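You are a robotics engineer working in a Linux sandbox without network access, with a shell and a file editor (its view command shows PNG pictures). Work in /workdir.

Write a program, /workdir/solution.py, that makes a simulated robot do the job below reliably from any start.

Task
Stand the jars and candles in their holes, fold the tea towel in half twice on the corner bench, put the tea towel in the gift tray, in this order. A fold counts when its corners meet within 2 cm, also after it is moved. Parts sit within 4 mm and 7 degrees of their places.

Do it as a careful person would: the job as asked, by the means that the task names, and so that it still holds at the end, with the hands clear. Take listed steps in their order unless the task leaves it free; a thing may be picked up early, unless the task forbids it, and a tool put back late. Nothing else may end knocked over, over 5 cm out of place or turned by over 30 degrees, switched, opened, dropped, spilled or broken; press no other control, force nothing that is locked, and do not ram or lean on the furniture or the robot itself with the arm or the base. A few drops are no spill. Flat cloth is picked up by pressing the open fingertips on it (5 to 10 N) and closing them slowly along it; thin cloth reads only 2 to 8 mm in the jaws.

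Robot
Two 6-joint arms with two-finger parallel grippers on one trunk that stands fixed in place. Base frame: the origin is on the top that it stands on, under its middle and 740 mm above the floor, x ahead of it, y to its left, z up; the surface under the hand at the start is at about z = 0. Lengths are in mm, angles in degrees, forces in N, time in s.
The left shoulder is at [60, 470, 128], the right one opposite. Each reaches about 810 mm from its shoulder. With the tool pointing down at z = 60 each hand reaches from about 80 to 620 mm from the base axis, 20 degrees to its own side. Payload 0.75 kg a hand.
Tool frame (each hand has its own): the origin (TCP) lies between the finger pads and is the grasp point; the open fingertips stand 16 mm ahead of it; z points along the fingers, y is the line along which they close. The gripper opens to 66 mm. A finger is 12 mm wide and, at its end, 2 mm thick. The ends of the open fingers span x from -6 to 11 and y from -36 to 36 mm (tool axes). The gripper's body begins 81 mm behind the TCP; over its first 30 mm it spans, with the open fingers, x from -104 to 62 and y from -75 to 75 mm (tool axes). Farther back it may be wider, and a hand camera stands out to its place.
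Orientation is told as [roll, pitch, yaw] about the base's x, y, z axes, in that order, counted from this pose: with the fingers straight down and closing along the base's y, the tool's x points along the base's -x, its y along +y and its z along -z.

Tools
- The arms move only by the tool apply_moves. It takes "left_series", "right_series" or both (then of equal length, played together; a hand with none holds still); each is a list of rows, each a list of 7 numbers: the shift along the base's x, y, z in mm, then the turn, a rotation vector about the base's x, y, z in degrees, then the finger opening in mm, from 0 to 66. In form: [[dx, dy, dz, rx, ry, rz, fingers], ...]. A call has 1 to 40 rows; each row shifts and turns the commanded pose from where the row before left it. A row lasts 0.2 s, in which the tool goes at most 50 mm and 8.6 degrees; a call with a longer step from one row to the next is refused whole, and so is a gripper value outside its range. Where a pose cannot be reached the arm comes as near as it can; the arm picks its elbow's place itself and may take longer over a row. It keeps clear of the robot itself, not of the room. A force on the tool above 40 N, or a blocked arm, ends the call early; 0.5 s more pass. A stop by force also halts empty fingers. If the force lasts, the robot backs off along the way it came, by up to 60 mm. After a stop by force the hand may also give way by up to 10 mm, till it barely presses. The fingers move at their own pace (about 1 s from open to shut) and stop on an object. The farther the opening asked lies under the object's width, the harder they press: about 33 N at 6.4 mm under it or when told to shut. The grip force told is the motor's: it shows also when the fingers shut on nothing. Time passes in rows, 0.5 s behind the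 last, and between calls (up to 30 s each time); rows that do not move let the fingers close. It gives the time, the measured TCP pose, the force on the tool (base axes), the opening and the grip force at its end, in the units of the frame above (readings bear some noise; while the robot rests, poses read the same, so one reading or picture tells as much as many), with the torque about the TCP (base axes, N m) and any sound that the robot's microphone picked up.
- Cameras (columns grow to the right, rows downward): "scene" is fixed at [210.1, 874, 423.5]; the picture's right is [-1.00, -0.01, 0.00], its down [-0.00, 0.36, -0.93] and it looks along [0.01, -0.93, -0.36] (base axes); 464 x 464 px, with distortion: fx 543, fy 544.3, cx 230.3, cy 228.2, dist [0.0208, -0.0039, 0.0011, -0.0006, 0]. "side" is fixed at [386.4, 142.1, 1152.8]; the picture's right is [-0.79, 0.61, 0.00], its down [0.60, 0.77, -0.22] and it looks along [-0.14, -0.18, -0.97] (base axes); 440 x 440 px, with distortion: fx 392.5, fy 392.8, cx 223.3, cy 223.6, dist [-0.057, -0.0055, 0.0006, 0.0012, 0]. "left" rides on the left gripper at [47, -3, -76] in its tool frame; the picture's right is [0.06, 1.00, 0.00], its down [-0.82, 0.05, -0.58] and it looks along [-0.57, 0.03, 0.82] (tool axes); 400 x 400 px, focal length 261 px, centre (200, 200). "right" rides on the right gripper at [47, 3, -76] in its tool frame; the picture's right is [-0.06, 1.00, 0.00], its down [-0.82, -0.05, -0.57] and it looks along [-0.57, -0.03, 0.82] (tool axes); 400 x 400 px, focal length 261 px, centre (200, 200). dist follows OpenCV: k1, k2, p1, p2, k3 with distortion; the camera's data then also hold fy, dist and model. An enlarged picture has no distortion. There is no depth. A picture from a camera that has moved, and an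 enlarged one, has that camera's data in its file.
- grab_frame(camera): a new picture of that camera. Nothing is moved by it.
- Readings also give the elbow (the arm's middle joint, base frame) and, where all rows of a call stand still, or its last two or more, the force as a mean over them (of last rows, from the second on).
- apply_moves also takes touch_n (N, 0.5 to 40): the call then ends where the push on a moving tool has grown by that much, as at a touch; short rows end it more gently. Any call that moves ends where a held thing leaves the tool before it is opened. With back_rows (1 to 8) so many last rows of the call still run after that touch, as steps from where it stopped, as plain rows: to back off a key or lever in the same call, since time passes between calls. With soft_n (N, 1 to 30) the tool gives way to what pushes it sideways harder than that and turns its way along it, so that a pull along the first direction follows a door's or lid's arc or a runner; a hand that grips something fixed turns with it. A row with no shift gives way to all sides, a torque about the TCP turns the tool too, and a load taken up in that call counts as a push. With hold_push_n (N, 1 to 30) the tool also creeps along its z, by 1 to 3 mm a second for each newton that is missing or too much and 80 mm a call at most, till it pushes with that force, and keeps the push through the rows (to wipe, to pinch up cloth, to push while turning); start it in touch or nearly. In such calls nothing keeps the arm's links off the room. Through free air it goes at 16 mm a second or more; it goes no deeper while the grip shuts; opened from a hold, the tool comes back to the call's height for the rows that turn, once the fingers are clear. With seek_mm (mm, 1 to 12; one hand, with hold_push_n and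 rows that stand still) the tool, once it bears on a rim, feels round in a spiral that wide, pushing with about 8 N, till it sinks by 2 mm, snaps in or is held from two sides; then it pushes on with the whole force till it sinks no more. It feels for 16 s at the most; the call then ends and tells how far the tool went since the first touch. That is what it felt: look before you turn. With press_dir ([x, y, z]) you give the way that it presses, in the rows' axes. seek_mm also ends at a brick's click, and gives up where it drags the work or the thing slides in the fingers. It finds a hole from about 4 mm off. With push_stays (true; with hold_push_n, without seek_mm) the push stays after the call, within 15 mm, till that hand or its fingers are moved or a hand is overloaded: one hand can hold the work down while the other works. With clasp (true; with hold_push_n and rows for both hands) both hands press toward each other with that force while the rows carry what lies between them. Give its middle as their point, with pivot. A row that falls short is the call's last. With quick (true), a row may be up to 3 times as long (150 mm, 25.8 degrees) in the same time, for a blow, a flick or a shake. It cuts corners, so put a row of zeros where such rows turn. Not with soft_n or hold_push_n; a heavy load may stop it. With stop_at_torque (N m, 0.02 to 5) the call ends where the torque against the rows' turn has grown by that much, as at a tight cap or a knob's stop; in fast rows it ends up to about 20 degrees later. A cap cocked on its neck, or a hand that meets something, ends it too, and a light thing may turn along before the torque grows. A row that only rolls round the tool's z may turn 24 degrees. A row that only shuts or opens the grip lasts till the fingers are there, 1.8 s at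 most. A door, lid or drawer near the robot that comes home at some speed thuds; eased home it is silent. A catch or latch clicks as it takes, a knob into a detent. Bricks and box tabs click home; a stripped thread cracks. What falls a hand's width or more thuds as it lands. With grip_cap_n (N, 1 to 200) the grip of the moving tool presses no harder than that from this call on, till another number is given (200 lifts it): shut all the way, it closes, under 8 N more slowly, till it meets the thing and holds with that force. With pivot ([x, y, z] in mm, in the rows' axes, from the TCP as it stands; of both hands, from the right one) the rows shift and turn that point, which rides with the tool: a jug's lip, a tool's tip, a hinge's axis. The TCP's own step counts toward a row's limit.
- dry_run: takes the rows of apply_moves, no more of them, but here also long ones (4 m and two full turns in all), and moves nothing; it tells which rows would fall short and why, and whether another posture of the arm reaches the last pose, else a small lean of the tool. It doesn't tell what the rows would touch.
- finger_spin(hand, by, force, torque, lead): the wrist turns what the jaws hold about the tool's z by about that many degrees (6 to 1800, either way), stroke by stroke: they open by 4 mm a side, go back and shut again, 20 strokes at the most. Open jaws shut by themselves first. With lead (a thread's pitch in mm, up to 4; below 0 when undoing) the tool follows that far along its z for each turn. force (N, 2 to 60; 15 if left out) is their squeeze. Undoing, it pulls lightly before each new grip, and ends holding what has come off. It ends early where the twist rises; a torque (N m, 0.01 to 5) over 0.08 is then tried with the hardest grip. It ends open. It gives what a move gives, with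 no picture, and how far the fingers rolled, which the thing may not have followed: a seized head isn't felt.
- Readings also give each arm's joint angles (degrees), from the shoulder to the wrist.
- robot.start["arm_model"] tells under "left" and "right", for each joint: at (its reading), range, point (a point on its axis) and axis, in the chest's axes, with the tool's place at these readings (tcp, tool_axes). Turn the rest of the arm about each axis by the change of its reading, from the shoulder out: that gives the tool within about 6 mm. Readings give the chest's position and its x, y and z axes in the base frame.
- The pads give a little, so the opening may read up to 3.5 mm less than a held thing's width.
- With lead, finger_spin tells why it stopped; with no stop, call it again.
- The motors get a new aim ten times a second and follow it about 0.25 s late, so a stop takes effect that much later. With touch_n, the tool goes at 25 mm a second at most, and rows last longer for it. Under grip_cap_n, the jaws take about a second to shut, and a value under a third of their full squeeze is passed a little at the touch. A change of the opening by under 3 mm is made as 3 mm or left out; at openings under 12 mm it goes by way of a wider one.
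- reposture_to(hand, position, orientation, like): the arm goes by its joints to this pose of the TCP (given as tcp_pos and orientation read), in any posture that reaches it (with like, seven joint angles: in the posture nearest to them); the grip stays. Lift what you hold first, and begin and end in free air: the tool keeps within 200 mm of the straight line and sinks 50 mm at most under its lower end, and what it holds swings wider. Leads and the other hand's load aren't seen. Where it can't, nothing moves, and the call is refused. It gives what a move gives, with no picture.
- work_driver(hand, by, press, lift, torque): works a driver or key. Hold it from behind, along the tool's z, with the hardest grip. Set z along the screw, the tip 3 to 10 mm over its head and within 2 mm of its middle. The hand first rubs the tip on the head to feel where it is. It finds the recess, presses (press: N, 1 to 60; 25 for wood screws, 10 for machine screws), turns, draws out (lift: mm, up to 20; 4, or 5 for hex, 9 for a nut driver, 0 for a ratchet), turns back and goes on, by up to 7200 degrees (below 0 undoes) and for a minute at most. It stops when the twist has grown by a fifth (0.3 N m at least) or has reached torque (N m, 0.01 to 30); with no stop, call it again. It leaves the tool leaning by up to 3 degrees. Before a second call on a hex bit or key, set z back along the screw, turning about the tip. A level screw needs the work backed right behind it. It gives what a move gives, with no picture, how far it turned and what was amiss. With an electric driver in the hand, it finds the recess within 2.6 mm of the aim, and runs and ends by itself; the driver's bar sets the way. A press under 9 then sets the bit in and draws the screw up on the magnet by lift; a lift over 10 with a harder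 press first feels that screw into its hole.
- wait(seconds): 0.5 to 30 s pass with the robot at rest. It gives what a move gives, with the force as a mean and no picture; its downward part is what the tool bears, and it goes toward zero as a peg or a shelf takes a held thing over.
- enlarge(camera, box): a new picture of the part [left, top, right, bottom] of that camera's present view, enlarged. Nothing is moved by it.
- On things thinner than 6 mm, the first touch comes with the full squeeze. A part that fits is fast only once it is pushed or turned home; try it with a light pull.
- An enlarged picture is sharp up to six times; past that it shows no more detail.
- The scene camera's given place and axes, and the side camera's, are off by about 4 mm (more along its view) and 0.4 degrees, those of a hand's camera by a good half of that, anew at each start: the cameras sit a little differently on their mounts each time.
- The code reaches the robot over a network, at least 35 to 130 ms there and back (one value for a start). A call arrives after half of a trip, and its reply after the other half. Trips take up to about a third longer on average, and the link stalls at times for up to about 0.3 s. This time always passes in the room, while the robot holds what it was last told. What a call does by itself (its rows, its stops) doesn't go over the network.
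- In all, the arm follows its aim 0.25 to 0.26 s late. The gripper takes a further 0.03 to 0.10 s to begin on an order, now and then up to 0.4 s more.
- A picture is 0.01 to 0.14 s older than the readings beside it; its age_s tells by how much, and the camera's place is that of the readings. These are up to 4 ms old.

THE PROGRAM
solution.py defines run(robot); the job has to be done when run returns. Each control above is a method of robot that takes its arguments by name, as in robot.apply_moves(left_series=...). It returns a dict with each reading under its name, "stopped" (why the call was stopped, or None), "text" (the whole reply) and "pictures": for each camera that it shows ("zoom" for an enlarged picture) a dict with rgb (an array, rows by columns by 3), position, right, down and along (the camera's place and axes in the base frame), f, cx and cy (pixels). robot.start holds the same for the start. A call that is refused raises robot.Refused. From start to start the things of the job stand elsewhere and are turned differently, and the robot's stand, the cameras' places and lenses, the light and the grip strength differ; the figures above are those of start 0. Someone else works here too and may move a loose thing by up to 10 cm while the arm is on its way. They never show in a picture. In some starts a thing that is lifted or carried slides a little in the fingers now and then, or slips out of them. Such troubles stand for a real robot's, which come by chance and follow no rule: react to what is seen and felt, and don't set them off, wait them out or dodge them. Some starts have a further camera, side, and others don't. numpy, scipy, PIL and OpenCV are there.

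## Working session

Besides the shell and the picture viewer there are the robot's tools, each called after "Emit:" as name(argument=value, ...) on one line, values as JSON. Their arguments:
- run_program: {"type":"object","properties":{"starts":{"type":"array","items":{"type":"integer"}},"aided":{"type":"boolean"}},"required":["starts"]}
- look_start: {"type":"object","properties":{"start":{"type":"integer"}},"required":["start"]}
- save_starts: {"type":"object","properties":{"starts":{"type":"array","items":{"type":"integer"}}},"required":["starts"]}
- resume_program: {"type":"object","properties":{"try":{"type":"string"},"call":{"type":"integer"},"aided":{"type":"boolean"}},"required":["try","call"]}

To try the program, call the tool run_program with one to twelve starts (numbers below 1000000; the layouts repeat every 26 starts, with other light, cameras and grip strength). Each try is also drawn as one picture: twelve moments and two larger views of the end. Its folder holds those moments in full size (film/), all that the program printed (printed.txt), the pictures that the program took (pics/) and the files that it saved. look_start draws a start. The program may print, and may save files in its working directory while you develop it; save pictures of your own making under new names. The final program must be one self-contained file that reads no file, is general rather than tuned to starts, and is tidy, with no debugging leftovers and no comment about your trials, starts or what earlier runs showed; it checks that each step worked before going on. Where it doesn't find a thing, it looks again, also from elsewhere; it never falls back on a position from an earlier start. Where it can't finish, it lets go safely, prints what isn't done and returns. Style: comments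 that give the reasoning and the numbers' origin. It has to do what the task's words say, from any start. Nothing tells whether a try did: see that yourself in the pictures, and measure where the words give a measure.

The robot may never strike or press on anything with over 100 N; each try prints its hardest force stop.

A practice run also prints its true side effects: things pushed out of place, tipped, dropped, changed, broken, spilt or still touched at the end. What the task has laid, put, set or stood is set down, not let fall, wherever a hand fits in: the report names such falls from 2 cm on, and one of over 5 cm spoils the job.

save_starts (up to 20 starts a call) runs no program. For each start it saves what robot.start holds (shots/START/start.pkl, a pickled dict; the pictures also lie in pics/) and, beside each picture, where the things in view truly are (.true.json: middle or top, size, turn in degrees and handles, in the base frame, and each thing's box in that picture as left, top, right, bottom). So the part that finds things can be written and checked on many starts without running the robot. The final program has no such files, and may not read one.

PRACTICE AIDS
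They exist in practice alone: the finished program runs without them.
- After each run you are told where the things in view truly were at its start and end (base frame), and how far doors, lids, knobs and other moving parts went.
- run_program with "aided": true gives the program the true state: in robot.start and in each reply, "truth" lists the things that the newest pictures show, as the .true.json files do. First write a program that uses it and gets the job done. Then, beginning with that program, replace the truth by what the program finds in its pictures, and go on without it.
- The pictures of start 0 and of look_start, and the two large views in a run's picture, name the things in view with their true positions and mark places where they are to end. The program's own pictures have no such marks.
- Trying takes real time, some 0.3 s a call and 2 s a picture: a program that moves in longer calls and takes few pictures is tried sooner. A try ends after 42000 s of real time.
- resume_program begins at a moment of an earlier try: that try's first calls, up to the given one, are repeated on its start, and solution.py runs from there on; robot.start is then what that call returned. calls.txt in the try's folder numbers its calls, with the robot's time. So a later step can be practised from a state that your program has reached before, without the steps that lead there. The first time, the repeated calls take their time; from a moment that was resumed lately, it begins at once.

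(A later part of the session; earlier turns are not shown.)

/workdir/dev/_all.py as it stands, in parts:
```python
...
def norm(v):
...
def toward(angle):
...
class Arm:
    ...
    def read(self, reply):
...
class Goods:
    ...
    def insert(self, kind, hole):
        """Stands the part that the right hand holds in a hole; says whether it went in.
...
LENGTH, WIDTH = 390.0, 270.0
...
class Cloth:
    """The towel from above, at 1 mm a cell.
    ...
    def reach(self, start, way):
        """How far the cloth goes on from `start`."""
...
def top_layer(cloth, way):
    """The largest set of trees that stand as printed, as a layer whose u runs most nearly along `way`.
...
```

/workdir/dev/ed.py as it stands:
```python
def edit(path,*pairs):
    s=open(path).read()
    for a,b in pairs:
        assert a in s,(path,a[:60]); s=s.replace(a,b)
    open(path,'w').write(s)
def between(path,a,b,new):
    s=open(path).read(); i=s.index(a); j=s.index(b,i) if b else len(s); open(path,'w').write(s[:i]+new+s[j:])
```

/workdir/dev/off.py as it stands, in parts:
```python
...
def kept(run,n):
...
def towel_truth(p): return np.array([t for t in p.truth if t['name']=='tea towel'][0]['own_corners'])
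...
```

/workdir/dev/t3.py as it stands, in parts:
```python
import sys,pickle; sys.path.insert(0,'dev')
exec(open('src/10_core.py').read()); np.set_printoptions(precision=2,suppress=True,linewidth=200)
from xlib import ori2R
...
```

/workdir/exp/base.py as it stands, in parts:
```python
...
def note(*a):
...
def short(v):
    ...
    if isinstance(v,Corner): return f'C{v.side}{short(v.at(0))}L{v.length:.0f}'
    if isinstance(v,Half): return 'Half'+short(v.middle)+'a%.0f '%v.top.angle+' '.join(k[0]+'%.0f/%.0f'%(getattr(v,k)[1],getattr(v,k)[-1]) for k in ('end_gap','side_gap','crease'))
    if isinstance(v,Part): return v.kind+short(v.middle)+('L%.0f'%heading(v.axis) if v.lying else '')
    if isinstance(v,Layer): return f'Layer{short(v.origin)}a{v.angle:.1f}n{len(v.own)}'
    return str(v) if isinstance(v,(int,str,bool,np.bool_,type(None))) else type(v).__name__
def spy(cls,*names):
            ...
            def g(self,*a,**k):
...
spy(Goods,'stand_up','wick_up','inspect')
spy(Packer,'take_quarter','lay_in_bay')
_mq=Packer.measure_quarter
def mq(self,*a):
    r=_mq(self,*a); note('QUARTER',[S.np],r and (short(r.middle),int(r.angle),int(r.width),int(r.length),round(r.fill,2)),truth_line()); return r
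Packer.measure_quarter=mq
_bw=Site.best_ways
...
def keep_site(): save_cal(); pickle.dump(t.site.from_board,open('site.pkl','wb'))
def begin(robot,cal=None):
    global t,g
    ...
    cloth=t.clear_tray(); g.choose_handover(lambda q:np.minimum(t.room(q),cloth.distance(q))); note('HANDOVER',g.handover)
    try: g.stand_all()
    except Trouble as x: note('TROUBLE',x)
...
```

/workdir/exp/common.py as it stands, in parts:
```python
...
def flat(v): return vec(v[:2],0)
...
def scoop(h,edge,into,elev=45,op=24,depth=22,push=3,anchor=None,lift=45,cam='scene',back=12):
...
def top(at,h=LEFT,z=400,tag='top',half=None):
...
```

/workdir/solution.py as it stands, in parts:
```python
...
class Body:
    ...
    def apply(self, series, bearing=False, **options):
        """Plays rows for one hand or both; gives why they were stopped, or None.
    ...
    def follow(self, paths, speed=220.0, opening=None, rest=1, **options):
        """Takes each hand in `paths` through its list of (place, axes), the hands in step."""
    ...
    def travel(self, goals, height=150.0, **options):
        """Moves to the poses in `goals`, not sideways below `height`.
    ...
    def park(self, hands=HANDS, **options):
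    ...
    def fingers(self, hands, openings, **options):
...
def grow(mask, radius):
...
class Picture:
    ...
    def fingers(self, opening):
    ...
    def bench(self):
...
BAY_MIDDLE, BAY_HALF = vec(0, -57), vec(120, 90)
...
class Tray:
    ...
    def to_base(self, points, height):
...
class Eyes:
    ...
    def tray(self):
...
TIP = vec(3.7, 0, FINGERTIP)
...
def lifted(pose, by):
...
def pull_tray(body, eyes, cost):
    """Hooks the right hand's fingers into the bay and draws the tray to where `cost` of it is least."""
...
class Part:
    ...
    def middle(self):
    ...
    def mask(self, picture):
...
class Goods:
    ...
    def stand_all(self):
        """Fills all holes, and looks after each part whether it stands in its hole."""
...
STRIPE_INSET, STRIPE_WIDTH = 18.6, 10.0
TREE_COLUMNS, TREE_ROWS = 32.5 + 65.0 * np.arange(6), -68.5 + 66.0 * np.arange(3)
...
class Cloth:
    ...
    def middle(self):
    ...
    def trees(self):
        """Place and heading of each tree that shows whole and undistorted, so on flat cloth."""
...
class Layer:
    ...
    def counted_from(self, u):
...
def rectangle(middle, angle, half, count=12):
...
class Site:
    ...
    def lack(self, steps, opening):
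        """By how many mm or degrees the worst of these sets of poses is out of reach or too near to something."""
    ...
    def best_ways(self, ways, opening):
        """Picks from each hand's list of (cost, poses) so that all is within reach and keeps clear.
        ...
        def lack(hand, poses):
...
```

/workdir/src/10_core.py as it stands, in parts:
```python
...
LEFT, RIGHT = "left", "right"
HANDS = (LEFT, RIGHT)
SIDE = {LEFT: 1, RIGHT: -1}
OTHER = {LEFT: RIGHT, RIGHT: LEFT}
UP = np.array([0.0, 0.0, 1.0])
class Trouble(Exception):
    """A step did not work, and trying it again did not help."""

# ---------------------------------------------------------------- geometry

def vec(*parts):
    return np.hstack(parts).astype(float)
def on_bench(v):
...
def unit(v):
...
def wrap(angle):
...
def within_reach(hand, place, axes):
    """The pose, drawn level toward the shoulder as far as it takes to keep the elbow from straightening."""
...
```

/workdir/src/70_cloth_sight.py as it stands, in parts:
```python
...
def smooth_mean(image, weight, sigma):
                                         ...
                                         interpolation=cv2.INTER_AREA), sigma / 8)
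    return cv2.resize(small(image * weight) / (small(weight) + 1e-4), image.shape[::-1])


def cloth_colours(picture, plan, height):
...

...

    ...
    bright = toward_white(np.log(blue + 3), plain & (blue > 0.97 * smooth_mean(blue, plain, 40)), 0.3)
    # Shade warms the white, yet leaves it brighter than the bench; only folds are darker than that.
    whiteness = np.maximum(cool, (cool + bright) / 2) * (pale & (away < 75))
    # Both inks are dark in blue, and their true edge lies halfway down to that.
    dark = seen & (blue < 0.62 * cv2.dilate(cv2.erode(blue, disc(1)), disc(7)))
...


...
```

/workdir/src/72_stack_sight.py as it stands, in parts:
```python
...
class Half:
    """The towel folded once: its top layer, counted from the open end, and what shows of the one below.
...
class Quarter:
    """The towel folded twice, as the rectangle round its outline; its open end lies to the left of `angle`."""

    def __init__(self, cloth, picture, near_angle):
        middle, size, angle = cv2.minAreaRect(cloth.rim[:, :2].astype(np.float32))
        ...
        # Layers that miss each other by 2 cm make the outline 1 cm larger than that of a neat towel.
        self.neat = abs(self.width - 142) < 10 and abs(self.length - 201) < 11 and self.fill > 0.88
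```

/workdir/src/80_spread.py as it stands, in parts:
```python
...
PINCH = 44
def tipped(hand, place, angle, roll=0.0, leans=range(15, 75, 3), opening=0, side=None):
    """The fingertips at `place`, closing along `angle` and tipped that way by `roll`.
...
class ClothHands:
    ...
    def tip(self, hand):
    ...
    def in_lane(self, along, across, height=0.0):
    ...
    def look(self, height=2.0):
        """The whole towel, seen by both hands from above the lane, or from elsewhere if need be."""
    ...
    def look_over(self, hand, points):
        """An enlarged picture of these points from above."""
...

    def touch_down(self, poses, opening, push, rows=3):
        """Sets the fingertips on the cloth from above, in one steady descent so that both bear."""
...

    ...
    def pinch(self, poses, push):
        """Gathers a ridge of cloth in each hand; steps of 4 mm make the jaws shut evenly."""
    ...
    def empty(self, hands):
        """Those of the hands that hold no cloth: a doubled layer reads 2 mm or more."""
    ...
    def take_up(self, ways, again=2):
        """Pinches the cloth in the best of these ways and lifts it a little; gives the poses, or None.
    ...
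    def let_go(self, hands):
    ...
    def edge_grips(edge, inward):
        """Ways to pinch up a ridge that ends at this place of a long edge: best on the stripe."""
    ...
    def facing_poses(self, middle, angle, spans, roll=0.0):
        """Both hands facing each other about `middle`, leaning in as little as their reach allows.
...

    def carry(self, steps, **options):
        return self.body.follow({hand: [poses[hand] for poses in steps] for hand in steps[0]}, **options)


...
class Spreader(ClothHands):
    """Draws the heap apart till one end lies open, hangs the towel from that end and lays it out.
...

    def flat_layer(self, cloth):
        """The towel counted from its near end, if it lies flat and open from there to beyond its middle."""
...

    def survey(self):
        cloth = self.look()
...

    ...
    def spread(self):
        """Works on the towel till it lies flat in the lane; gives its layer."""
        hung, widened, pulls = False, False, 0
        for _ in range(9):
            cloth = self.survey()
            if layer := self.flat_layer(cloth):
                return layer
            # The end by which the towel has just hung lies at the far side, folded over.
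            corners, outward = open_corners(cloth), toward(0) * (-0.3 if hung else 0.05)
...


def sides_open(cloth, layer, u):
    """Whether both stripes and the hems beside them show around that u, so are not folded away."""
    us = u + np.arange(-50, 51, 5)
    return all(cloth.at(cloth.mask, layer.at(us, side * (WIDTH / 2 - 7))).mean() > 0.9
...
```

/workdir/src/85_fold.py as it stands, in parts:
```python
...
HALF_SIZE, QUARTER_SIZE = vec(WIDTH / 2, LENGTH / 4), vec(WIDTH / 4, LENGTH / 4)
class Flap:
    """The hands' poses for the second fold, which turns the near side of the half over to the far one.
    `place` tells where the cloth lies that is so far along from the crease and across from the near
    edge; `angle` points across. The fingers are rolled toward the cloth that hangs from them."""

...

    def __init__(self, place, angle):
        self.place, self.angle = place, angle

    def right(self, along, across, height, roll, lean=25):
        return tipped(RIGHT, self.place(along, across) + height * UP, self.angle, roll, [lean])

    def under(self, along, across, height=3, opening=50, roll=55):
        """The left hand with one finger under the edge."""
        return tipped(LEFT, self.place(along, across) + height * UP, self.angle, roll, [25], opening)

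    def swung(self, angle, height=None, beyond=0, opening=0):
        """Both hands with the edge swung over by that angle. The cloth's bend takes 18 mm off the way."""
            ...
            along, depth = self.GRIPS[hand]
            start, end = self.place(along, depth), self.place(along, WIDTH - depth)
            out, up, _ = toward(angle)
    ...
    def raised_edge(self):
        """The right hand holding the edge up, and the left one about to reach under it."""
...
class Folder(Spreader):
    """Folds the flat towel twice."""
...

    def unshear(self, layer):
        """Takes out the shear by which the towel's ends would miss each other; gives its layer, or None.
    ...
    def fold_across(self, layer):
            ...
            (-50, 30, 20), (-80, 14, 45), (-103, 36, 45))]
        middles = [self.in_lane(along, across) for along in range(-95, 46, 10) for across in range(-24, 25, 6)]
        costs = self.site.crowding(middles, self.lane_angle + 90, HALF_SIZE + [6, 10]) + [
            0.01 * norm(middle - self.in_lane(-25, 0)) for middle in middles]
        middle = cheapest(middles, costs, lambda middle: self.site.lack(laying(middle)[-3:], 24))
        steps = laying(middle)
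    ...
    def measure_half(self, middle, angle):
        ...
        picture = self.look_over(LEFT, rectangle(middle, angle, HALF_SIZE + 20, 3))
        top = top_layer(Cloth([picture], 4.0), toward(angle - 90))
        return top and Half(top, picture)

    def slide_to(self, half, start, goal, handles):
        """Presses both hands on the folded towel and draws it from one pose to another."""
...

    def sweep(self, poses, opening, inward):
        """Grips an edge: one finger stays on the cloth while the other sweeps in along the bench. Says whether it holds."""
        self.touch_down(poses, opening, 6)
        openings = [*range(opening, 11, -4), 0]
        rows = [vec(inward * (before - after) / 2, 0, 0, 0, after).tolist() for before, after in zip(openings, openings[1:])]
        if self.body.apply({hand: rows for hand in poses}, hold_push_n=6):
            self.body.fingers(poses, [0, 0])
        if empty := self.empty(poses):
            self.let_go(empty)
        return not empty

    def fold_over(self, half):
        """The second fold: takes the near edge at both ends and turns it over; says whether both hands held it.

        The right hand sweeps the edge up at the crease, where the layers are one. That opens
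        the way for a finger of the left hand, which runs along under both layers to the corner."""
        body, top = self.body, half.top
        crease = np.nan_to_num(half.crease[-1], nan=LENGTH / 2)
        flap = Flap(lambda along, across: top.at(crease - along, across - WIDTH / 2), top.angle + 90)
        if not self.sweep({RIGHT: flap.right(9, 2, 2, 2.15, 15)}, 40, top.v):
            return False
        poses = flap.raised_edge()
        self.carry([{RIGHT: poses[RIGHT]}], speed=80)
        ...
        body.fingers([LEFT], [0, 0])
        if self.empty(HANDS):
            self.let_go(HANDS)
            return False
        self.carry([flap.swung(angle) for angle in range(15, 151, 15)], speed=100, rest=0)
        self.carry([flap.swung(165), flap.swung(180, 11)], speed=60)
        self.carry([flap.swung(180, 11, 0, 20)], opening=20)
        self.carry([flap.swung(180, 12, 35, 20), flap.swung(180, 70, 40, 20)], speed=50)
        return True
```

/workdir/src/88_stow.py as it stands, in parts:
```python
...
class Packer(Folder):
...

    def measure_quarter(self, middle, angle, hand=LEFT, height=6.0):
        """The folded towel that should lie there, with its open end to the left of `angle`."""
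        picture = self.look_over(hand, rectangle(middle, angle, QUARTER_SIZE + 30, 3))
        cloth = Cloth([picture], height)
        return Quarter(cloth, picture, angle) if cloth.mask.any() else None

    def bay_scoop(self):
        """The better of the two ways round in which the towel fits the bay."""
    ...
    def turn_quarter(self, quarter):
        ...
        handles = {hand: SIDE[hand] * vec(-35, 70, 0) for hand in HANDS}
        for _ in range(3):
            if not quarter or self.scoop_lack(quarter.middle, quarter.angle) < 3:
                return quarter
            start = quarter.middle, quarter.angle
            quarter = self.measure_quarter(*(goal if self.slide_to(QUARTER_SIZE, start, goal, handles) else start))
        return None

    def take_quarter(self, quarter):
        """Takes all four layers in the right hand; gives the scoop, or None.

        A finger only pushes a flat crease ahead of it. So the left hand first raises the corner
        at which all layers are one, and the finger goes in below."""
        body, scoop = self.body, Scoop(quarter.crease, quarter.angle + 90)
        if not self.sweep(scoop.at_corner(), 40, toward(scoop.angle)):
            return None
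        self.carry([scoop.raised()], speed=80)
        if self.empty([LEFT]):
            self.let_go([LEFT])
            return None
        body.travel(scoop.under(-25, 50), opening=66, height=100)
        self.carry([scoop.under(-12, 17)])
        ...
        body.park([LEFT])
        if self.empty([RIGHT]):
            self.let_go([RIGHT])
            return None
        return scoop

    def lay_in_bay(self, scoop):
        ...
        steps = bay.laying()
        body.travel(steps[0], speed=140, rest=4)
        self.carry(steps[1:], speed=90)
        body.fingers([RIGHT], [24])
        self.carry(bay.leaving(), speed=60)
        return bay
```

View /workdir/viz/a.png

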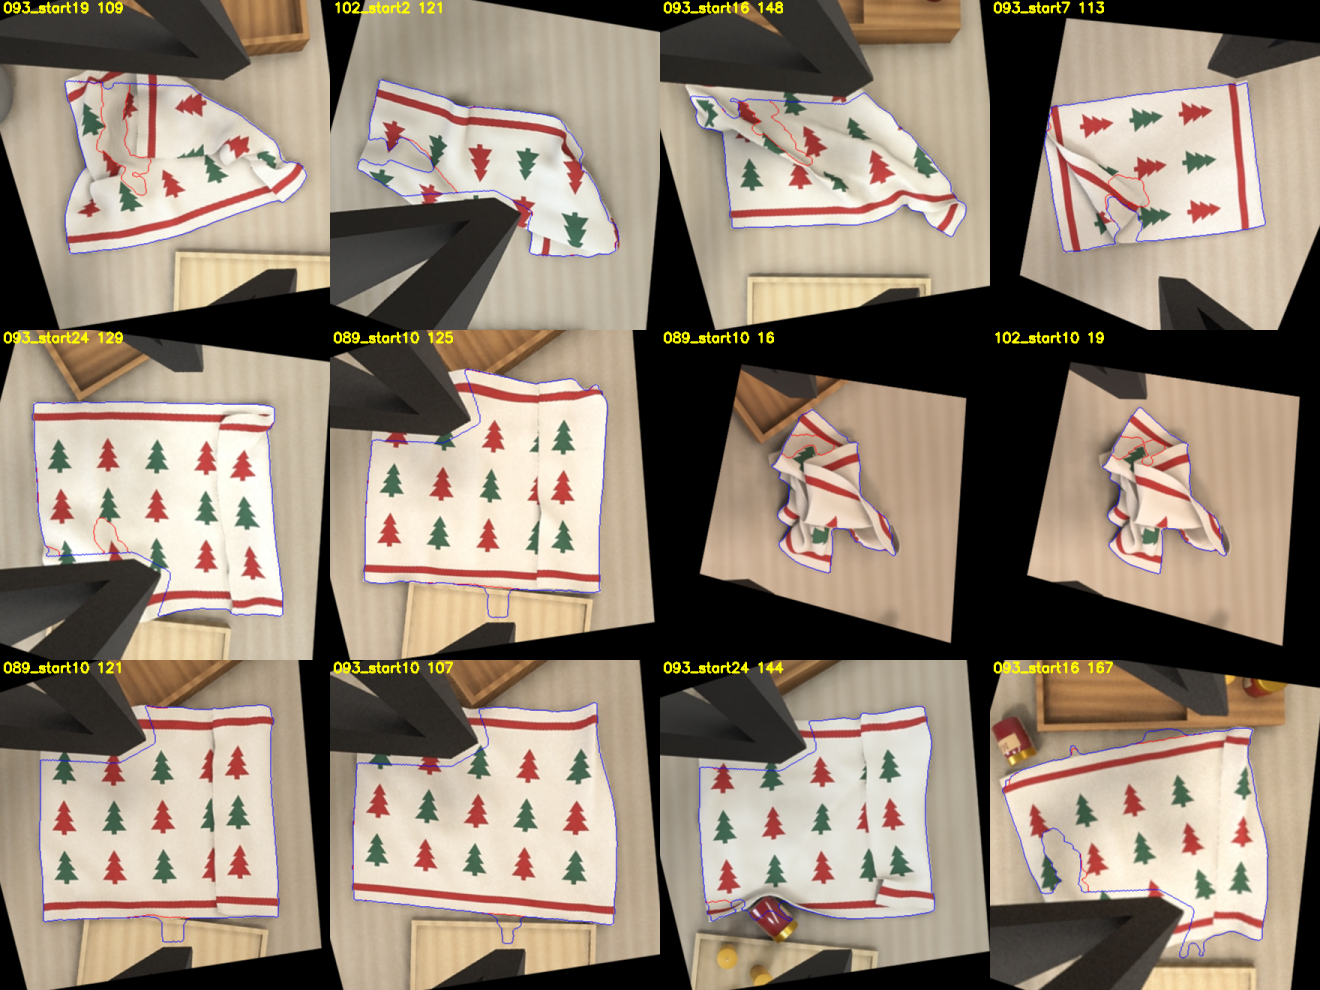

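```bash
cd /workdir && python3 - <<'E'
import sys; sys.path.insert(0,'dev')
from ed import *
edit('src/70_cloth_sight.py',('''    return cv2.resize(small(image * weight) / (small(weight) + 1e-4), image.shape[::-1])''',
'''    overall = (image * weight).sum() / max(weight.sum(), 1)
    return cv2.resize((small(image * weight) + 1e-3 * overall) / (small(weight) + 1e-3), image.shape[::-1])'''),
('''(cool + bright) / 2) * (pale & (away < 75))
''','''(cool + np.minimum(bright, 1)) / 2) * (pale & (away < 75))
    whiteness[seen & (light > 245) & (blue > 205) & (away < 40)] = 1
'''),('''only folds are darker than that.
''','''only folds are darker than that.
    # Where it is overexposed, it has no colour to go by.
'''))
E
cd dev; python3 t89.py
```

```text
109 23 [29, 30, 32, 33, 42, 45, 46, 59, 87, 93, 192, 195, 204, 229, 247, 309, 498, 518, 717, 819, 872, 1014, 1115]
```

View /workdir/viz/a.png

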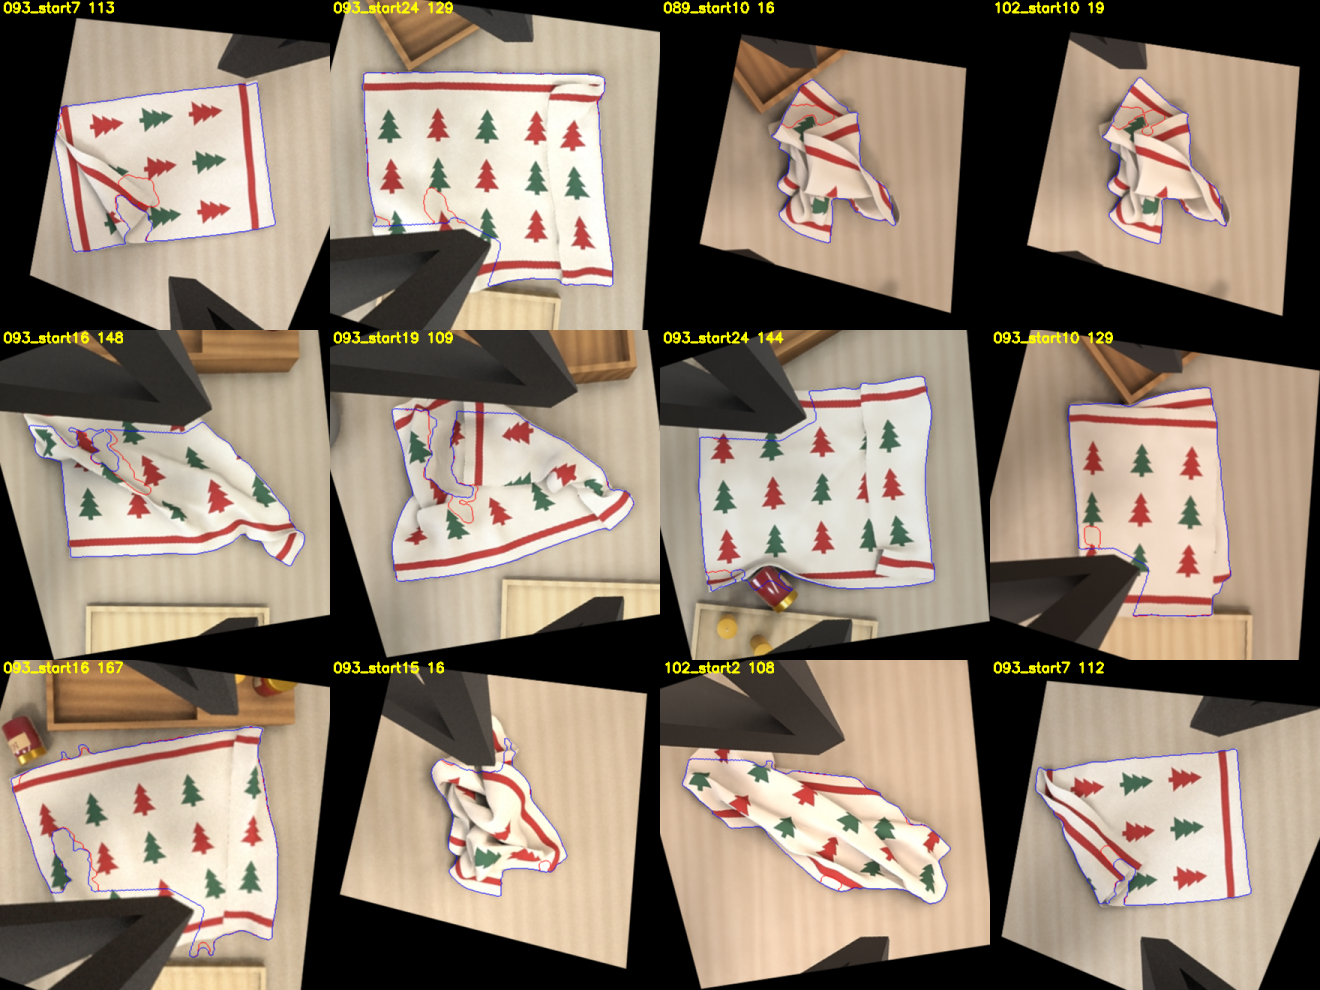

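```bash
cd /workdir && python3 - <<'E'
import sys; sys.path.insert(0,'dev')
from ed import *
between('src/72_stack_sight.py','def cloth_end','class Quarter:','''class Half:
    """The towel folded once: its top layer, counted from the open end, and the outline of both layers.

    A layer that ends short may be hidden, but it makes the outline larger than that of a neat half."""

    def __init__(self, top, cloth):
        def beyond(starts, way):
            return float(np.median([cloth.reach(start, way) for start in starts]))

        self.top, self.middle, self.angle = top, top.at(LENGTH / 4, 0), top.angle + 90
        # For each side (the sign of v): the outline's u at the open end and at the crease, and its v at the corner.
        vs = {side: side * np.arange(90, 121, 5) for side in (1, -1)}
        end = {side: 30 - beyond(top.at(30, vs[side]), -top.u) for side in vs}
        self.crease = {side: 160 + beyond(top.at(160, vs[side]), top.u) for side in vs}
        edge = {side: side * (100 + beyond(top.at(np.arange(15, 50, 5), side * 100), side * top.v)) for side in vs}
        self.drift = (edge[1] + edge[-1]) / 2
        # By how much the layers miss each other at the worse corner; the crease's bend adds 1 mm.
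        self.miss = np.hypot(edge[1] - edge[-1] - WIDTH, max(2 * abs(self.crease[side] - end[side] - LENGTH / 2 - 1) for side in vs))
        self.neat = len(top.own) >= 6 and self.miss < 19

    def at(self, along, across):
        """The place so far from the crease and from the near side, midway between the layers."""
        return self.top.at(self.crease[-1] - along, across - WIDTH / 2 + self.drift * along / (LENGTH / 2 - 30))


''')
E
cd dev && cat > t90.py <<'E'
from off import *
import re
for d in sorted(glob.glob('/workdir/runs/1[01]*_start*')+glob.glob('/workdir/runs/09[3-9]_start*')):
    try: txt=open(d+'/notes.txt').read()
    except: continue
    run=d.split('/')[-1]
    for n,ang in re.findall(r'HALF \[(\d+)\] Half\(.*?\)a(-?\d+)',txt):
        p=kept(run,int(n)); c=Cloth([p],4.0); top=top_layer(c,toward(int(ang)))
        if not top: print(run,n,None); continue
        h=Half(top,c); C=towel_truth(p); own=(C-top.origin)@np.array([top.u,top.v]).T
        pr=[(0,1),(3,2)]; 
        print(run,n,'n%d'%len(top.own),'miss %.0f'%h.miss,'drift %.0f'%h.drift,'crease %.0f %.0f'%(h.crease[1],h.crease[-1]),'| true',[int(norm((C[a]-C[b])[:2])) for a,b in pr],'du',[int(own[a,0]-own[b,0]) for a,b in pr],'dv',[int(own[a,1]-own[b,1]) for a,b in pr])
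E
python3 t90.py
```

```text
093_start10 125 n9 miss 33 drift 16 crease 196 180 | true [41, 33] du [10, -6] dv [-40, -32]
093_start15 105 n9 miss 12 drift 4 crease 196 198 | true [12, 21] du [-4, 0] dv [-11, -21]
093_start15 106 n9 miss 13 drift 6 crease 198 196 | true [14, 20] du [2, 0] dv [-13, -20]
093_start15 107 n9 miss 12 drift 4 crease 198 195 | true [14, 15] du [2, -3] dv [-13, -14]
093_start15 108 n9 miss 13 drift 5 crease 196 195 | true [14, 13] du [3, -4] dv [-13, -12]
093_start15 109 n9 miss 6 drift 2 crease 195 195 | true [8, 11] du [0, -5] dv [-8, -10]
093_start3 127 n9 miss 7 drift 0 crease 196 196 | true [8, 5] du [-7, 0] dv [-4, -5]
093_start3 128 n9 miss 7 drift 2 crease 195 196 | true [6, 6] du [2, -1] dv [-5, -6]
093_start3 129 n9 miss 7 drift 2 crease 195 196 | true [6, 7] du [2, 0] dv [-5, -7]
093_start7 103 n9 miss 10 drift 2 crease 198 198 | true [14, 7] du [-9, 0] dv [-11, -6]
093_start7 104 n9 miss 10 drift 4 crease 196 194 | true [14, 10] du [2, -1] dv [-13, -10]
093_start7 105 n9 miss 9 drift 5 crease 196 195 | true [14, 10] du [2, -1] dv [-13, -10]
093_start7 106 n9 miss 9 drift 5 crease 195 195 | true [14, 10] du [2, -1] dv [-13, -10]
093_start7 107 n9 miss 8 drift 5 crease 194 195 | true [14, 10] du [2, -1] dv [-13, -10]
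093_start7 108 n9 miss 9 drift 5 crease 194 194 | true [14, 9] du [2, -1] dv [-13, -9]
093_start7 109 n9 miss 9 drift 5 crease 195 195 | true [14, 9] du [2, 0] dv [-13, -9]
093_start7 110 n9 miss 8 drift 5 crease 194 194 | true [14, 10] du [2, -1] dv [-13, -10]
093_start7 111 n9 miss 8 drift 4 crease 194 195 | true [14, 10] du [2, -1] dv [-13, -10]
093_start7 112 n6 miss 73 drift 23 crease 194 192 | true [31, 9] du [16, -1] dv [27, -9]
093_start7 113 n7 miss 3 drift 9 crease 194 194 | true [130, 9] du [61, -2] dv [114, -9]
096_start7 2 n9 miss 9 drift 5 crease 194 195 | true [14, 10] du [2, -1] dv [-13, -10]
097_start7 2 n9 miss 10 drift 5 crease 194 196 | true [14, 10] du [2, -1] dv [-13, -10]
098_start15 2 n9 miss 16 drift 2 crease 188 196 | true [8, 11] du [0, -5] dv [-8, -10]
099_start7 2 n9 miss 10 drift 5 crease 194 195 | true [14, 10] du [2, -1] dv [-13, -10]
099_start7 7 n9 miss 9 drift 4 crease 195 195 | true [14, 10] du [2, 0] dv [-13, -10]
099_start7 11 n9 miss 9 drift 4 crease 195 195 | true [14, 10] du [2, -1] dv [-13, -10]
100_start7 2 n9 miss 9 drift 4 crease 194 195 | true [14, 10] du [2, -1] dv [-13, -10]
100_start7 7 n9 miss 9 drift 4 crease 196 196 | true [14, 9] du [2, -1] dv [-13, -9]
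100_start7 11 n9 miss 10 drift 3 crease 196 196 | true [13, 8] du [3, -1] dv [-12, -8]
100_start7 15 n9 miss 10 drift 3 crease 196 196 | true [12, 7] du [2, -2] dv [-11, -7]
101_start15 17 n9 miss 6 drift 0 crease 197 196 | true [1, 8] du [0, -4] dv [1, -6]
102_start0 100 n9 miss 9 drift -0 crease 196 197 | true [7, 1] du [-6, 0] dv [1, 0]
102_start0 101 n9 miss 10 drift 2 crease 196 198 | true [4, 1] du [-3, 0] dv [0, 0]
102_start1 100 n9 miss 4 drift 8 crease 197 198 | true [36, 12] du [-20, -2] dv [-29, -11]
102_start1 101 n9 miss 17 drift 7 crease 200 196 | true [28, 14] du [-15, -3] dv [-23, -14]
102_start1 118 n9 miss 5 drift 4 crease 198 198 | true [13, 2] du [-4, 0] dv [-12, -2]
102_start1 119 n9 miss 8 drift 2 crease 198 198 | true [12, 3] du [-7, 0] dv [-10, -2]
102_start10 102 n9 miss 17 drift 5 crease 196 184 | true [30, 15] du [1, 0] dv [-30, -15]
102_start10 115 n9 miss 13 drift -1 crease 197 196 | true [16, 9] du [0, 2] dv [-16, -8]
102_start10 116 n9 miss 14 drift 1 crease 196 196 | true [17, 9] du [-8, 2] dv [-15, -8]
102_start10 117 n9 miss 9 drift 1 crease 196 197 | true [16, 9] du [-6, 2] dv [-15, -8]
102_start10 118 n9 miss 8 drift 0 crease 196 195 | true [12, 8] du [-7, 1] dv [-9, -8]
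102_start16 112 n9 miss 11 drift -0 crease 196 197 | true [7, 4] du [-4, -2] dv [5, -3]
102_start16 113 n9 miss 8 drift 3 crease 195 195 | true [1, 5] du [1, -2] dv [0, -4]
102_start4 130 n9 miss 8 drift -1 crease 196 198 | true [14, 2] du [14, 0] dv [-4, -2]
102_start4 131 n9 miss 13 drift 1 crease 198 198 | true [12, 3] du [10, -2] dv [-5, -2]
102_start4 132 n7 miss 56 drift -18 crease 204 182 | true [12, 2] du [11, -1] dv [-4, -2]
102_start4 145 n3 miss 168 drift 3 crease 160 160 | true [75, 166] du [6, -166] dv [-75, -6]
102_start5 98 n9 miss 11 drift 2 crease 198 196 | true [21, 29] du [-18, 15] dv [-10, -24]
102_start5 99 n9 miss 13 drift 5 crease 198 194 | true [14, 30] du [-12, 17] dv [-8, -25]
102_start5 100 n9 miss 13 drift 5 crease 198 194 | true [13, 31] du [-11, 17] dv [-6, -25]
102_start6 99 n9 miss 6 drift -1 crease 197 197 | true [2, 1] du [0, 0] dv [2, -1]
102_start6 100 n9 miss 8 drift 1 crease 198 198 | true [2, 3] du [2, -2] dv [0, -1]
112_start1 11 n9 miss 14 drift 4 crease 198 197 | true [16, 14] du [-4, -2] dv [-15, -13]
```

```bash
cd /workdir && python3 - <<'E'
import sys; sys.path.insert(0,'dev')
from ed import *
edit('src/72_stack_sight.py',('''the crease's bend adds 1 mm.
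        self.miss = np.hypot(edge[1] - edge[-1] - WIDTH, max(2 * abs(self.crease[side] - end[side] - LENGTH / 2 - 1) for side in vs))
        self.neat = len(top.own) >= 6 and self.miss < 19
''','''the crease's bulge adds 3 mm to the length.
        self.miss = np.hypot(edge[1] - edge[-1] - WIDTH, max(2 * abs(self.crease[side] - end[side] - LENGTH / 2 - 3) for side in vs))
        self.neat = len(top.own) >= 8 and self.miss < 19
'''),('''        self.neat = abs(self.width - 142) < 10 and abs(self.length - 201) < 11 and self.fill > 0.88''',
'''        self.neat = abs(self.width - 142) < 13 and abs(self.length - 201) < 14 and self.fill > 0.85'''))
edit('src/10_core.py',('''

# ---------------------------------------------------------------- geometry''','''

class Slip(Exception):
    """A hand missed the towel or lost it."""


# ---------------------------------------------------------------- geometry'''))
P='src/80_spread.py'
edit(P,('''    def touch_down(self''','''    def sight(self, poses, layers):
        """How far each hand, from these poses close above the towel, sees it lie beside its layer.

        From the height of an overview the two hands disagree by up to 10 mm."""
        self.body.travel(poses, opening=66, height=120)
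        shifts = {}
        for hand, layer in layers.items():
            seen = np.array([place for place, _ in Cloth([self.eyes.look(hand)], 3.0).trees()]).reshape(-1, 1, 3)
            offsets = seen - layer.places
            matched = np.linalg.norm(offsets, axis=2) < 16
            if not matched.any():
                raise Slip
            weights = matched * (np.linalg.norm(layer.places - on_bench(self.tip(hand)), axis=1) + 30) ** -3
            shifts[hand] = np.einsum("ij,ijk", weights, offsets) / weights.sum()
        return shifts

    def touch_down(self'''))
between(P,'    def carry(self','\n\n# -----','''    def holding(self):
        return [hand for hand in HANDS if self.body.arm[hand].asked_opening == 0 and not self.empty([hand])]

    def carry(self, steps, **options):
        """Takes the hands through these sets of poses; raises Slip unless they arrive with what they held."""
        holding = [] if "opening" in options else self.holding()
        stopped = self.body.follow({hand: [poses[hand] for poses in steps] for hand in steps[0]}, **options)
        if holding and (stopped or self.empty(holding)
                        or any(norm(self.body.arm[hand].place - pose[0]) > 30 for hand, pose in steps[-1].items())):
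            raise Slip

    def set_down(self):
        """Lets go of the towel; if it hangs from a hand, that lays it along the lane first."""
        arms, holding = self.body.arm, self.holding()
        if holding and (middle := np.mean([self.tip(hand) for hand in holding], axis=0))[2] > 60:
            if len(holding) < 2:
                self.body.park([OTHER[holding[0]]], opening=66)
            ways = [self.in_lane(-100, 0, middle[2]) - middle, self.in_lane(100, 0, 15) - middle]
            self.body.follow({hand: [within_reach(hand, arms[hand].place + way, arms[hand].axes) for way in ways]
                              for hand in holding}, speed=120)
        self.let_go([hand for hand in HANDS if hand in holding or self.tip(hand)[2] < 100] or HANDS)
''')
between(P,'    def flat_layer(self','    def survey(self','''    def flat_side(self, hand, pictures):
        """The towel as this hand sees it, counted from its near end, if the hand's side of it lies flat.

        The far end may be folded over, as long as that leaves the middle free for a pinch."""
        cloth, side = Cloth([picture for picture in pictures if picture.hand == hand]), SIDE[hand]
        found = top_layer(cloth, toward(self.lane_angle))
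        if found is None or len(found.own) < 6 or abs(wrap(found.angle - self.lane_angle)) > 18:
            return None
        # A wavy hem may keep the first column of trees from being found.
        for layer in (found, found.counted_from(TREE_COLUMNS[0] - TREE_COLUMNS[1])):
            ends = [cloth.reach(layer.at(20, side * v), -layer.u) - 20 for v in (32, 100, 122)]
            length = 230 + cloth.reach(layer.at(230, side * 100), layer.u)
            us = np.arange(20, 221, 5)
            hem = cloth.at(cloth.mask, layer.at(us, side * (WIDTH / 2 - 8)))
            stripe = cloth.at(grow(cloth.red, 2), layer.at(us, side * (WIDTH / 2 - STRIPE_INSET)))
            if (np.abs(ends).max() < 11 and length > 302 and min(hem.mean(), stripe.mean()) > 0.88
                    and TREE_COLUMNS[2] <= layer.own[:, 0].max() <= TREE_COLUMNS[-1]):
                return layer
        return None

    def flat_layers(self, cloth):
        """The flat towel as each hand sees it, or None."""
        layers = {hand: self.flat_side(hand, cloth.pictures) for hand in HANDS}
        return layers if all(layers.values()) else None

''')
edit(P,('''gives its layer."""
        hung''','''gives its layers."""
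        hung'''),('''            if layer := self.flat_layer(cloth):
                return layer
''','''            if layers := self.flat_layers(cloth):
                return layers
'''))
between(P,'\n\ndef sides_open',None,'')
P='src/85_fold.py'
between(P,'    def unshear(self','        middles = [self.in_lane','''    def unshear(self, layers):
        """Takes out the shear by which the towel's ends would miss each other; gives its layers, or None.

        The weave keeps a shear even as it hangs. A pull along the shorter diagonal undoes it
        between the fingers; the first 4 mm of the pull spring back."""
        shear = lambda: np.radians(np.mean([layer.shear for layer in layers.values()]))
        first, far = shear(), max(min(layer.own[:, 0].max() for layer in layers.values()) - 15, 212)
        for _ in range(3):
            miss = first * LENGTH + (shear() - first) * (far - 20)
            if abs(miss) < 6:
                break
            us = {LEFT: 20, RIGHT: far} if miss > 0 else {LEFT: far, RIGHT: 20}
            self.stretch({hand: layers[hand].at(us[hand], 115 * SIDE[hand]) for hand in HANDS}, 4 + 0.85 * abs(miss))
            if not (layers := self.flat_layers(self.look())):
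                break
        return layers

    def fold_across(self, layers):
        """The first fold: hangs the towel from its middle line and lays it down toward the robot; gives its middle.

        The near half comes to lie below."""
        edges = {hand: layers[hand].at(LENGTH / 2 + 1, SIDE[hand] * WIDTH / 2) for hand in HANDS}
        ways = lambda: {hand: self.edge_grips(edges[hand], -SIDE[hand] * layers[hand].v) for hand in HANDS}
        shifts = self.sight({hand: lifted(path[0], 90) for hand, path in self.site.best_ways(ways(), PINCH)[0].items()}, layers)
        edges = {hand: edges[hand] + shifts[hand] for hand in HANDS}
        if not (poses := self.take_up(ways(), again=0)):
            raise Slip
        ridge, across = (edges[LEFT] + edges[RIGHT]) / 2, unit(edges[LEFT] - edges[RIGHT])
        spans = {hand: (0, (place + axes @ TIP - ridge) @ across + SIDE[hand]) for hand, (place, axes) in poses.items()}
        start = (ridge - self.lane_middle) @ toward(self.lane_angle)
        pose = lambda place, roll=0: self.facing_poses(place, self.lane_angle, spans, roll)
        # The hems meet the bench at a height of 182, on a gentle slope, so that even curled corners trail
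        # and do not tuck under. The fingers end tipped toward the cloth, so that the ridge is laid flat too.
        laying = lambda middle: [pose(middle + along * toward(self.lane_angle) + height * UP, roll) for along, height, roll in (
            (240, 215, 0), (238, 190, 0), (185, 181, 0), (135, 171, 0), (95, 158, 0), (62, 137, 0), (30, 108, 0),
            (-15, 62, 0), (-50, 30, 20), (-80, 14, 45), (-103, 36, 45))]
''')
edit(P,('''lambda middle: self.site.lack(laying(middle)[-3:], 24))''','''lambda middle: self.site.lack(laying(middle)[:1] + laying(middle)[-3:], 24))'''))
between(P,'        top = top_layer(Cloth([picture], 4.0)','    def slide_to','''        cloth = Cloth([picture], 4.0)
        top = top_layer(cloth, toward(angle - 90))
        return top and Half(top, cloth)

''')
between(P,'''        for _ in range(3):
            start = half.middle''','    def sweep(','''        for _ in range(3):
            start = half.middle, half.angle
            half = self.measure_half(*(goal if self.slide_to(HALF_SIZE, start, goal, handles) else start))
            if not half or self.flap_lack(half.middle, half.angle) < 4:
                return half
        return None

    def fold_once(self):
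        """Spreads the towel and folds it in half; gives the half, or None."""
        layers = self.unshear(self.spread())
        return layers and self.measure_half(self.fold_across(layers), self.lane_angle - 90)

''')
between(P,'    def sweep(','        poses = flap.raised_edge()','''    def sweep(self, poses, opening, inward):
        """Grips an edge: one finger stays on the cloth while the other sweeps in along the bench."""
        self.touch_down(poses, opening, 6)
        openings = [*range(opening, 11, -4), 0]
        rows = [vec(inward * (before - after) / 2, 0, 0, 0, after).tolist() for before, after in zip(openings, openings[1:])]
        if self.body.apply({hand: rows for hand in poses}, hold_push_n=6):
            self.body.fingers(poses, [0, 0])
        if self.empty(poses):
            raise Slip

    def fold_over(self, half):
        """The second fold: takes the near edge at both ends and turns it over.

        The right hand sweeps the edge up at the crease, where the layers are one. That opens
        the way for a finger of the left hand, which runs along under both layers to the corner."""
        body, top = self.body, half.top
        shifts = self.sight(Flap(half.at, half.angle).swung(90, 90), dict.fromkeys(HANDS, top))
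        flap = Flap(half.at, half.angle, shifts)
        self.sweep({RIGHT: flap.right(9, 2, 2, 2.15, 15)}, 40, top.v)
''')
edit(P,('''        if self.empty(HANDS):
            self.let_go(HANDS)
            return False
        self.carry([flap.swung(angle)''','''        if self.empty(HANDS):
            raise Slip
        self.carry([flap.swung(angle)'''),('''flap.swung(180, 70, 40, 20)], speed=50)
        return True
''','''flap.swung(180, 70, 40, 20)], speed=50)

    def fold_again(self, half):
        """Makes the second fold, as long as there is a neat half to make it on; gives the result, or None."""
        for _ in range(4):
            if half and half.neat and self.flap_lack(half.middle, half.angle) >= 4:
                half = self.turn_half(half)
            if not (half and half.neat):
                break
            try:
                self.fold_over(half)
                return self.measure_quarter(half.at(LENGTH / 4, 3 * WIDTH / 4), half.angle)
            except Slip:
                self.set_down()
                half = self.measure_half(half.middle, half.angle)
        return None
'''),('''    def slide_to(''','''    def measure_quarter(self, middle, angle, hand=LEFT, height=6.0):
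        """The folded towel that should lie there, with its open end to the left of `angle`."""
        picture = self.look_over(hand, rectangle(middle, angle, QUARTER_SIZE + 30, 3))
        cloth = Cloth([picture], height)
        return Quarter(cloth, angle) if cloth.mask.any() else None

    def slide_to('''),
('''edge; `angle` points across. The fingers are rolled toward the cloth that hangs from them."""''',
'''edge; `angle` points across; `shifts` tell how far beside that each hand sees it. The fingers are
    rolled toward the cloth that hangs from them."""'''),
('''    def __init__(self, place, angle):
        self.place, self.angle = place, angle
''','''    def __init__(self, place, angle, shifts=None):
        self.angle = angle
        self.place = lambda hand, along, across: place(along, across) + (shifts[hand] if shifts else 0)
'''),('tipped(RIGHT, self.place(along','tipped(RIGHT, self.place(RIGHT, along'),('tipped(LEFT, self.place(along','tipped(LEFT, self.place(LEFT, along'),
('self.place(along, depth), self.place(along, WIDTH - depth)','self.place(hand, along, depth), self.place(hand, along, WIDTH - depth)'))
edit('src/72_stack_sight.py',('cloth, picture, near_angle','cloth, near_angle'))
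P='src/88_stow.py'
between(P,'    def measure_quarter','    def bay_scoop','')
edit(P,('''gives the scoop, or None.''','''gives the scoop.'''),('''        if not self.sweep(scoop.at_corner(), 40, toward(scoop.angle)):
            return None
        self.carry([scoop.raised()], speed=80)
        if self.empty([LEFT]):
            self.let_go([LEFT])
            return None
''','''        self.sweep(scoop.at_corner(), 40, toward(scoop.angle))
        self.carry([scoop.raised()], speed=80)
'''),('''        if self.empty([RIGHT]):
            self.let_go([RIGHT])
            return None
        return scoop
''','''        if self.empty([RIGHT]):
            raise Slip
        return scoop
'''),('''        body.travel(steps[0], speed=140, rest=4)
''','''        if body.travel(steps[0], speed=140, rest=4):
            raise Slip
'''),('''        return bay
''','''        return self.measure_quarter(self.eyes.tray.to_base(BAY_MIDDLE, 0), bay.angle - 90, RIGHT, 12.0)

    def stow(self, quarter):
        """Puts the towel in the bay, as long as it lies neatly folded on the bench; gives it as it lies there, or None."""
        for _ in range(4):
            quarter = quarter and quarter.neat and self.turn_quarter(quarter)
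            if not (quarter and quarter.neat):
                break
            try:
                return self.lay_in_bay(self.take_quarter(quarter))
            except Slip:
                self.set_down()
                quarter = self.measure_quarter(quarter.middle, quarter.angle)
        return None

    def fold_and_stow(self):
        """Folds the towel and puts it in the bay; whatever spoils a fold, it is spread out anew."""
        for _ in range(5):
            try:
                if stowed := self.stow(self.fold_again(self.fold_once())):
                    return stowed
            except Slip:
                self.set_down()
        raise Trouble("the tea towel cannot be folded neatly")
'''))
between('exp/base.py','    if isinstance(v,Half)','    if isinstance(v,Part)','''    if isinstance(v,Half): return 'Half'+short(v.middle)+'a%.0f n%d miss%.0f drift%.0f c%.0f/%.0f'%(v.top.angle,len(v.top.own),v.miss,v.drift,v.crease[1],v.crease[-1])
''')
edit('exp/base.py',("n{len(v.own)}'","n{len(v.own)}s{v.shear:.1f}'"),("_mq=Packer.measure_quarter","_mq=Folder.measure_quarter"),("Packer.measure_quarter=mq","Folder.measure_quarter=mq"),("round(r.fill,2)","float(round(r.fill,2))"),
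("spy(Packer,'take_quarter','lay_in_bay')","""spy(Packer,'take_quarter'); spy(Folder,'stretch','fold_across','fold_over'); spy(Spreader,'hang_out','widen','pull_apart','shake_out'); spy(ClothHands,'sight','set_down')
_fl=Spreader.flat_layers
def fl(self,c):
    y=_fl(self,c)
    if y: note('FLAT',short(y)); keep_site()
    return y
Spreader.flat_layers=fl
def slip_init(self,*a):
    import traceback; note('SLIP',[f.name for f in traceback.extract_stack()[-5:-1] if f.name not in('g',)],L.opening,R.opening)
Slip.__init__=slip_init"""),
("def begin(robot,cal=None):","def begin(robot,cal=None,parts=True):"),("    try: g.stand_all()","    try: parts and g.stand_all()"))
E
cat > exp/k5.py <<'E'
def run(robot):
    try:
        begin(robot)
        q=t.fold_and_stow()
        pull_tray(b,e,lambda tray:norm((tray.pose-home)[:2])); note('TRAY BACK',home.round(),e.tray.pose.round())
        t.measure_quarter(e.tray.to_base(BAY_MIDDLE,0),q.angle,RIGHT,12.0)
    except Trouble as x: note('TROUBLE',x); print(x)
E
cat > exp/f1.py <<'E'
def run(robot):
    begin(robot,'102')
    t.stow(t.fold_again(t.fold_once()))
E
python3 dev/build.py exp/base.py exp/f1.py; python3 -m pyflakes solution.py 2>/dev/null | head; cd dev; cat > t86.py <<'E'
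from off import *
import re
class T(Spreader):
    def __init__(s): s.lane_angle=0.
for d in sorted(glob.glob('/workdir/runs/102_start*')):
    run=d.split('/')[-1]
    for l in open(d+'/notes.txt'):
        if (m:=re.search(r'LOOK \[(.*?)\].*gaps (.*)',l)) and max(eval(m.group(2))[2:4])>255 and min(eval(m.group(2))[:2])>100:
            P=[kept(run,int(k)) for k in m.group(1).split(',')]
            print(run[9:],m.group(1).split(',')[0],[(y:=T().flat_side(h,P)) and round(y.shear,1) for h in HANDS],l.split(']')[1][:-7])
E
python3 t86.py
```

```text
0 92 [1.8, 3.4]  (451,146,1) (220,134,3) (219,-137,1) (475,-125,4) gaps [231, 256, 272, 271, 3
0 96 [-1.2, 0.8]  (454,142,1) (212,143,3) (221,-133,1) (485,-129,2) gaps [242, 264, 272, 276, 3
1 96 [1.1, 1.7]  (465,122,1) (199,95,4) (200,-175,1) (435,-146,1) gaps [267, 236, 269, 270, 3
1 106 [None, None]  (423,124,1) (255,98,11) (242,-165,1) (420,-151,1) gaps [170, 178, 275, 263, 3
1 110 [-2.3, -0.2]  (192,105,1) (468,100,13) (447,-160,3) (210,-169,6) gaps [276, 237, 274, 261, 3
1 114 [0.4, 0.7]  (191,102,1) (471,106,12) (443,-157,3) (204,-175,5) gaps [280, 239, 277, 264, 3
10 94 [1.0, 1.5]  (466,190,1) (203,162,4) (209,-109,1) (470,-83,1) gaps [264, 262, 273, 271, 3
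10 98 [-4.1, -3.7]  (462,184,1) (197,168,3) (218,-102,1) (479,-87,1) gaps [265, 261, 271, 270, 3
10 107 [None, None]  (438,185,1) (243,143,12) (263,-119,1) (456,-90,2) gaps [199, 195, 275, 262, 3
10 111 [-2.6, -1.8]  (215,185,1) (455,165,13) (458,-87,3) (224,-89,1) gaps [241, 234, 274, 252, 3
16 92 [None, None]  (505,148,1) (343,82,1) (138,-74,1) (496,-28,1) gaps [174, 360, 176, 257, 4
16 96 [None, 1.1]  (456,150,1) (280,155,3) (201,-97,1) (487,-88,3) gaps [176, 286, 240, 264, 3
16 100 [-0.8, -1.0]  (175,167,1) (502,161,8) (433,-100,3) (183,-93,19) gaps [327, 250, 260, 270, 3
16 104 [2.3, 2.3]  (456,157,4) (227,171,2) (206,-106,1) (472,-101,19) gaps [229, 266, 258, 277, 3
16 108 [-1.5, -1.4]  (459,156,5) (226,174,2) (215,-102,1) (480,-107,16) gaps [233, 265, 264, 276, 3
16 118 [None, None]  (425,160,1) (311,151,1) (302,-121,1) (436,-98,3) gaps [114, 135, 258, 272, 3
16 122 [None, None]  (242,170,1) (438,149,3) (433,-123,1) (236,-100,11) gaps [197, 198, 270, 272, 3
16 126 [None, None]  (464,158,3) (239,156,1) (237,-121,1) (469,-107,14) gaps [225, 232, 265, 277, 3
16 130 [None, None]  (230,167,1) (433,157,3) (435,-116,1) (235,-101,11) gaps [203, 200, 268, 273, 3
16 134 [None, None]  (467,158,3) (245,146,1) (250,-128,1) (476,-105,12) gaps [222, 227, 263, 274, 3
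16 138 [None, None]  (242,176,1) (441,154,3) (448,-120,1) (238,-92,13) gaps [200, 212, 268, 274, 3
4 98 [2.1, 2.4]  (450,153,1) (218,142,3) (207,-125,1) (463,-108,3) gaps [232, 256, 261, 267, 3
4 102 [-1.8, -1.2]  (197,134,1) (461,145,5) (452,-121,4) (228,-129,14) gaps [264, 224, 265, 266, 3
4 106 [2.4, 2.6]  (467,154,3) (204,135,3) (212,-136,1) (459,-112,15) gaps [263, 248, 266, 271, 3
4 114 [-0.2, None]  (454,159,4) (217,129,2) (236,-141,1) (429,-109,10) gaps [238, 195, 269, 270, 3
4 118 [-1.9, -1.7]  (200,135,1) (461,145,4) (464,-121,4) (221,-135,9) gaps [261, 243, 270, 266, 3
4 122 [3.6, 3.6]  (207,132,1) (465,154,4) (460,-114,4) (223,-136,9) gaps [258, 238, 268, 268, 3
4 126 [5.0, 5.3]  (210,136,1) (466,160,4) (457,-107,4) (226,-130,9) gaps [257, 232, 266, 267, 3
4 137 [None, None]  (260,146,1) (406,145,1) (410,-129,1) (263,-123,8) gaps [146, 147, 269, 274, 3
4 141 [None, None]  (269,136,1) (409,154,2) (403,-116,1) (260,-123,9) gaps [141, 143, 259, 270, 2
4 158 [None, None]  (522,168,11) (432,123,1) (185,27,1) (263,187,10) gaps [101, 178, 259, 265, 3
4 164 [None, None]  (516,150,5) (391,116,1) (168,-39,1) (250,184,11) gaps [129, 237, 268, 271, 3
4 174 [None, None]  (256,-81,1) (446,-100,3) (398,125,18) (297,172,14) gaps [190, 111, 256, 230, 2
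4 180 [-0.4, -0.5]  (462,-117,3) (200,-118,1) (207,156,10) (463,136,6) gaps [262, 256, 253, 274, 3
5 94 [1.4, 2.0]  (452,159,1) (220,141,3) (219,-131,1) (481,-99,9) gaps [232, 264, 259, 272, 3
6 91 [2.1, 2.5]  (468,137,5) (216,116,3) (214,-155,1) (457,-134,1) gaps [252, 243, 271, 271, 3
6 95 [-2.7, -1.6]  (468,134,5) (207,126,3) (219,-148,1) (463,-136,1) gaps [261, 244, 270, 274, 3
```

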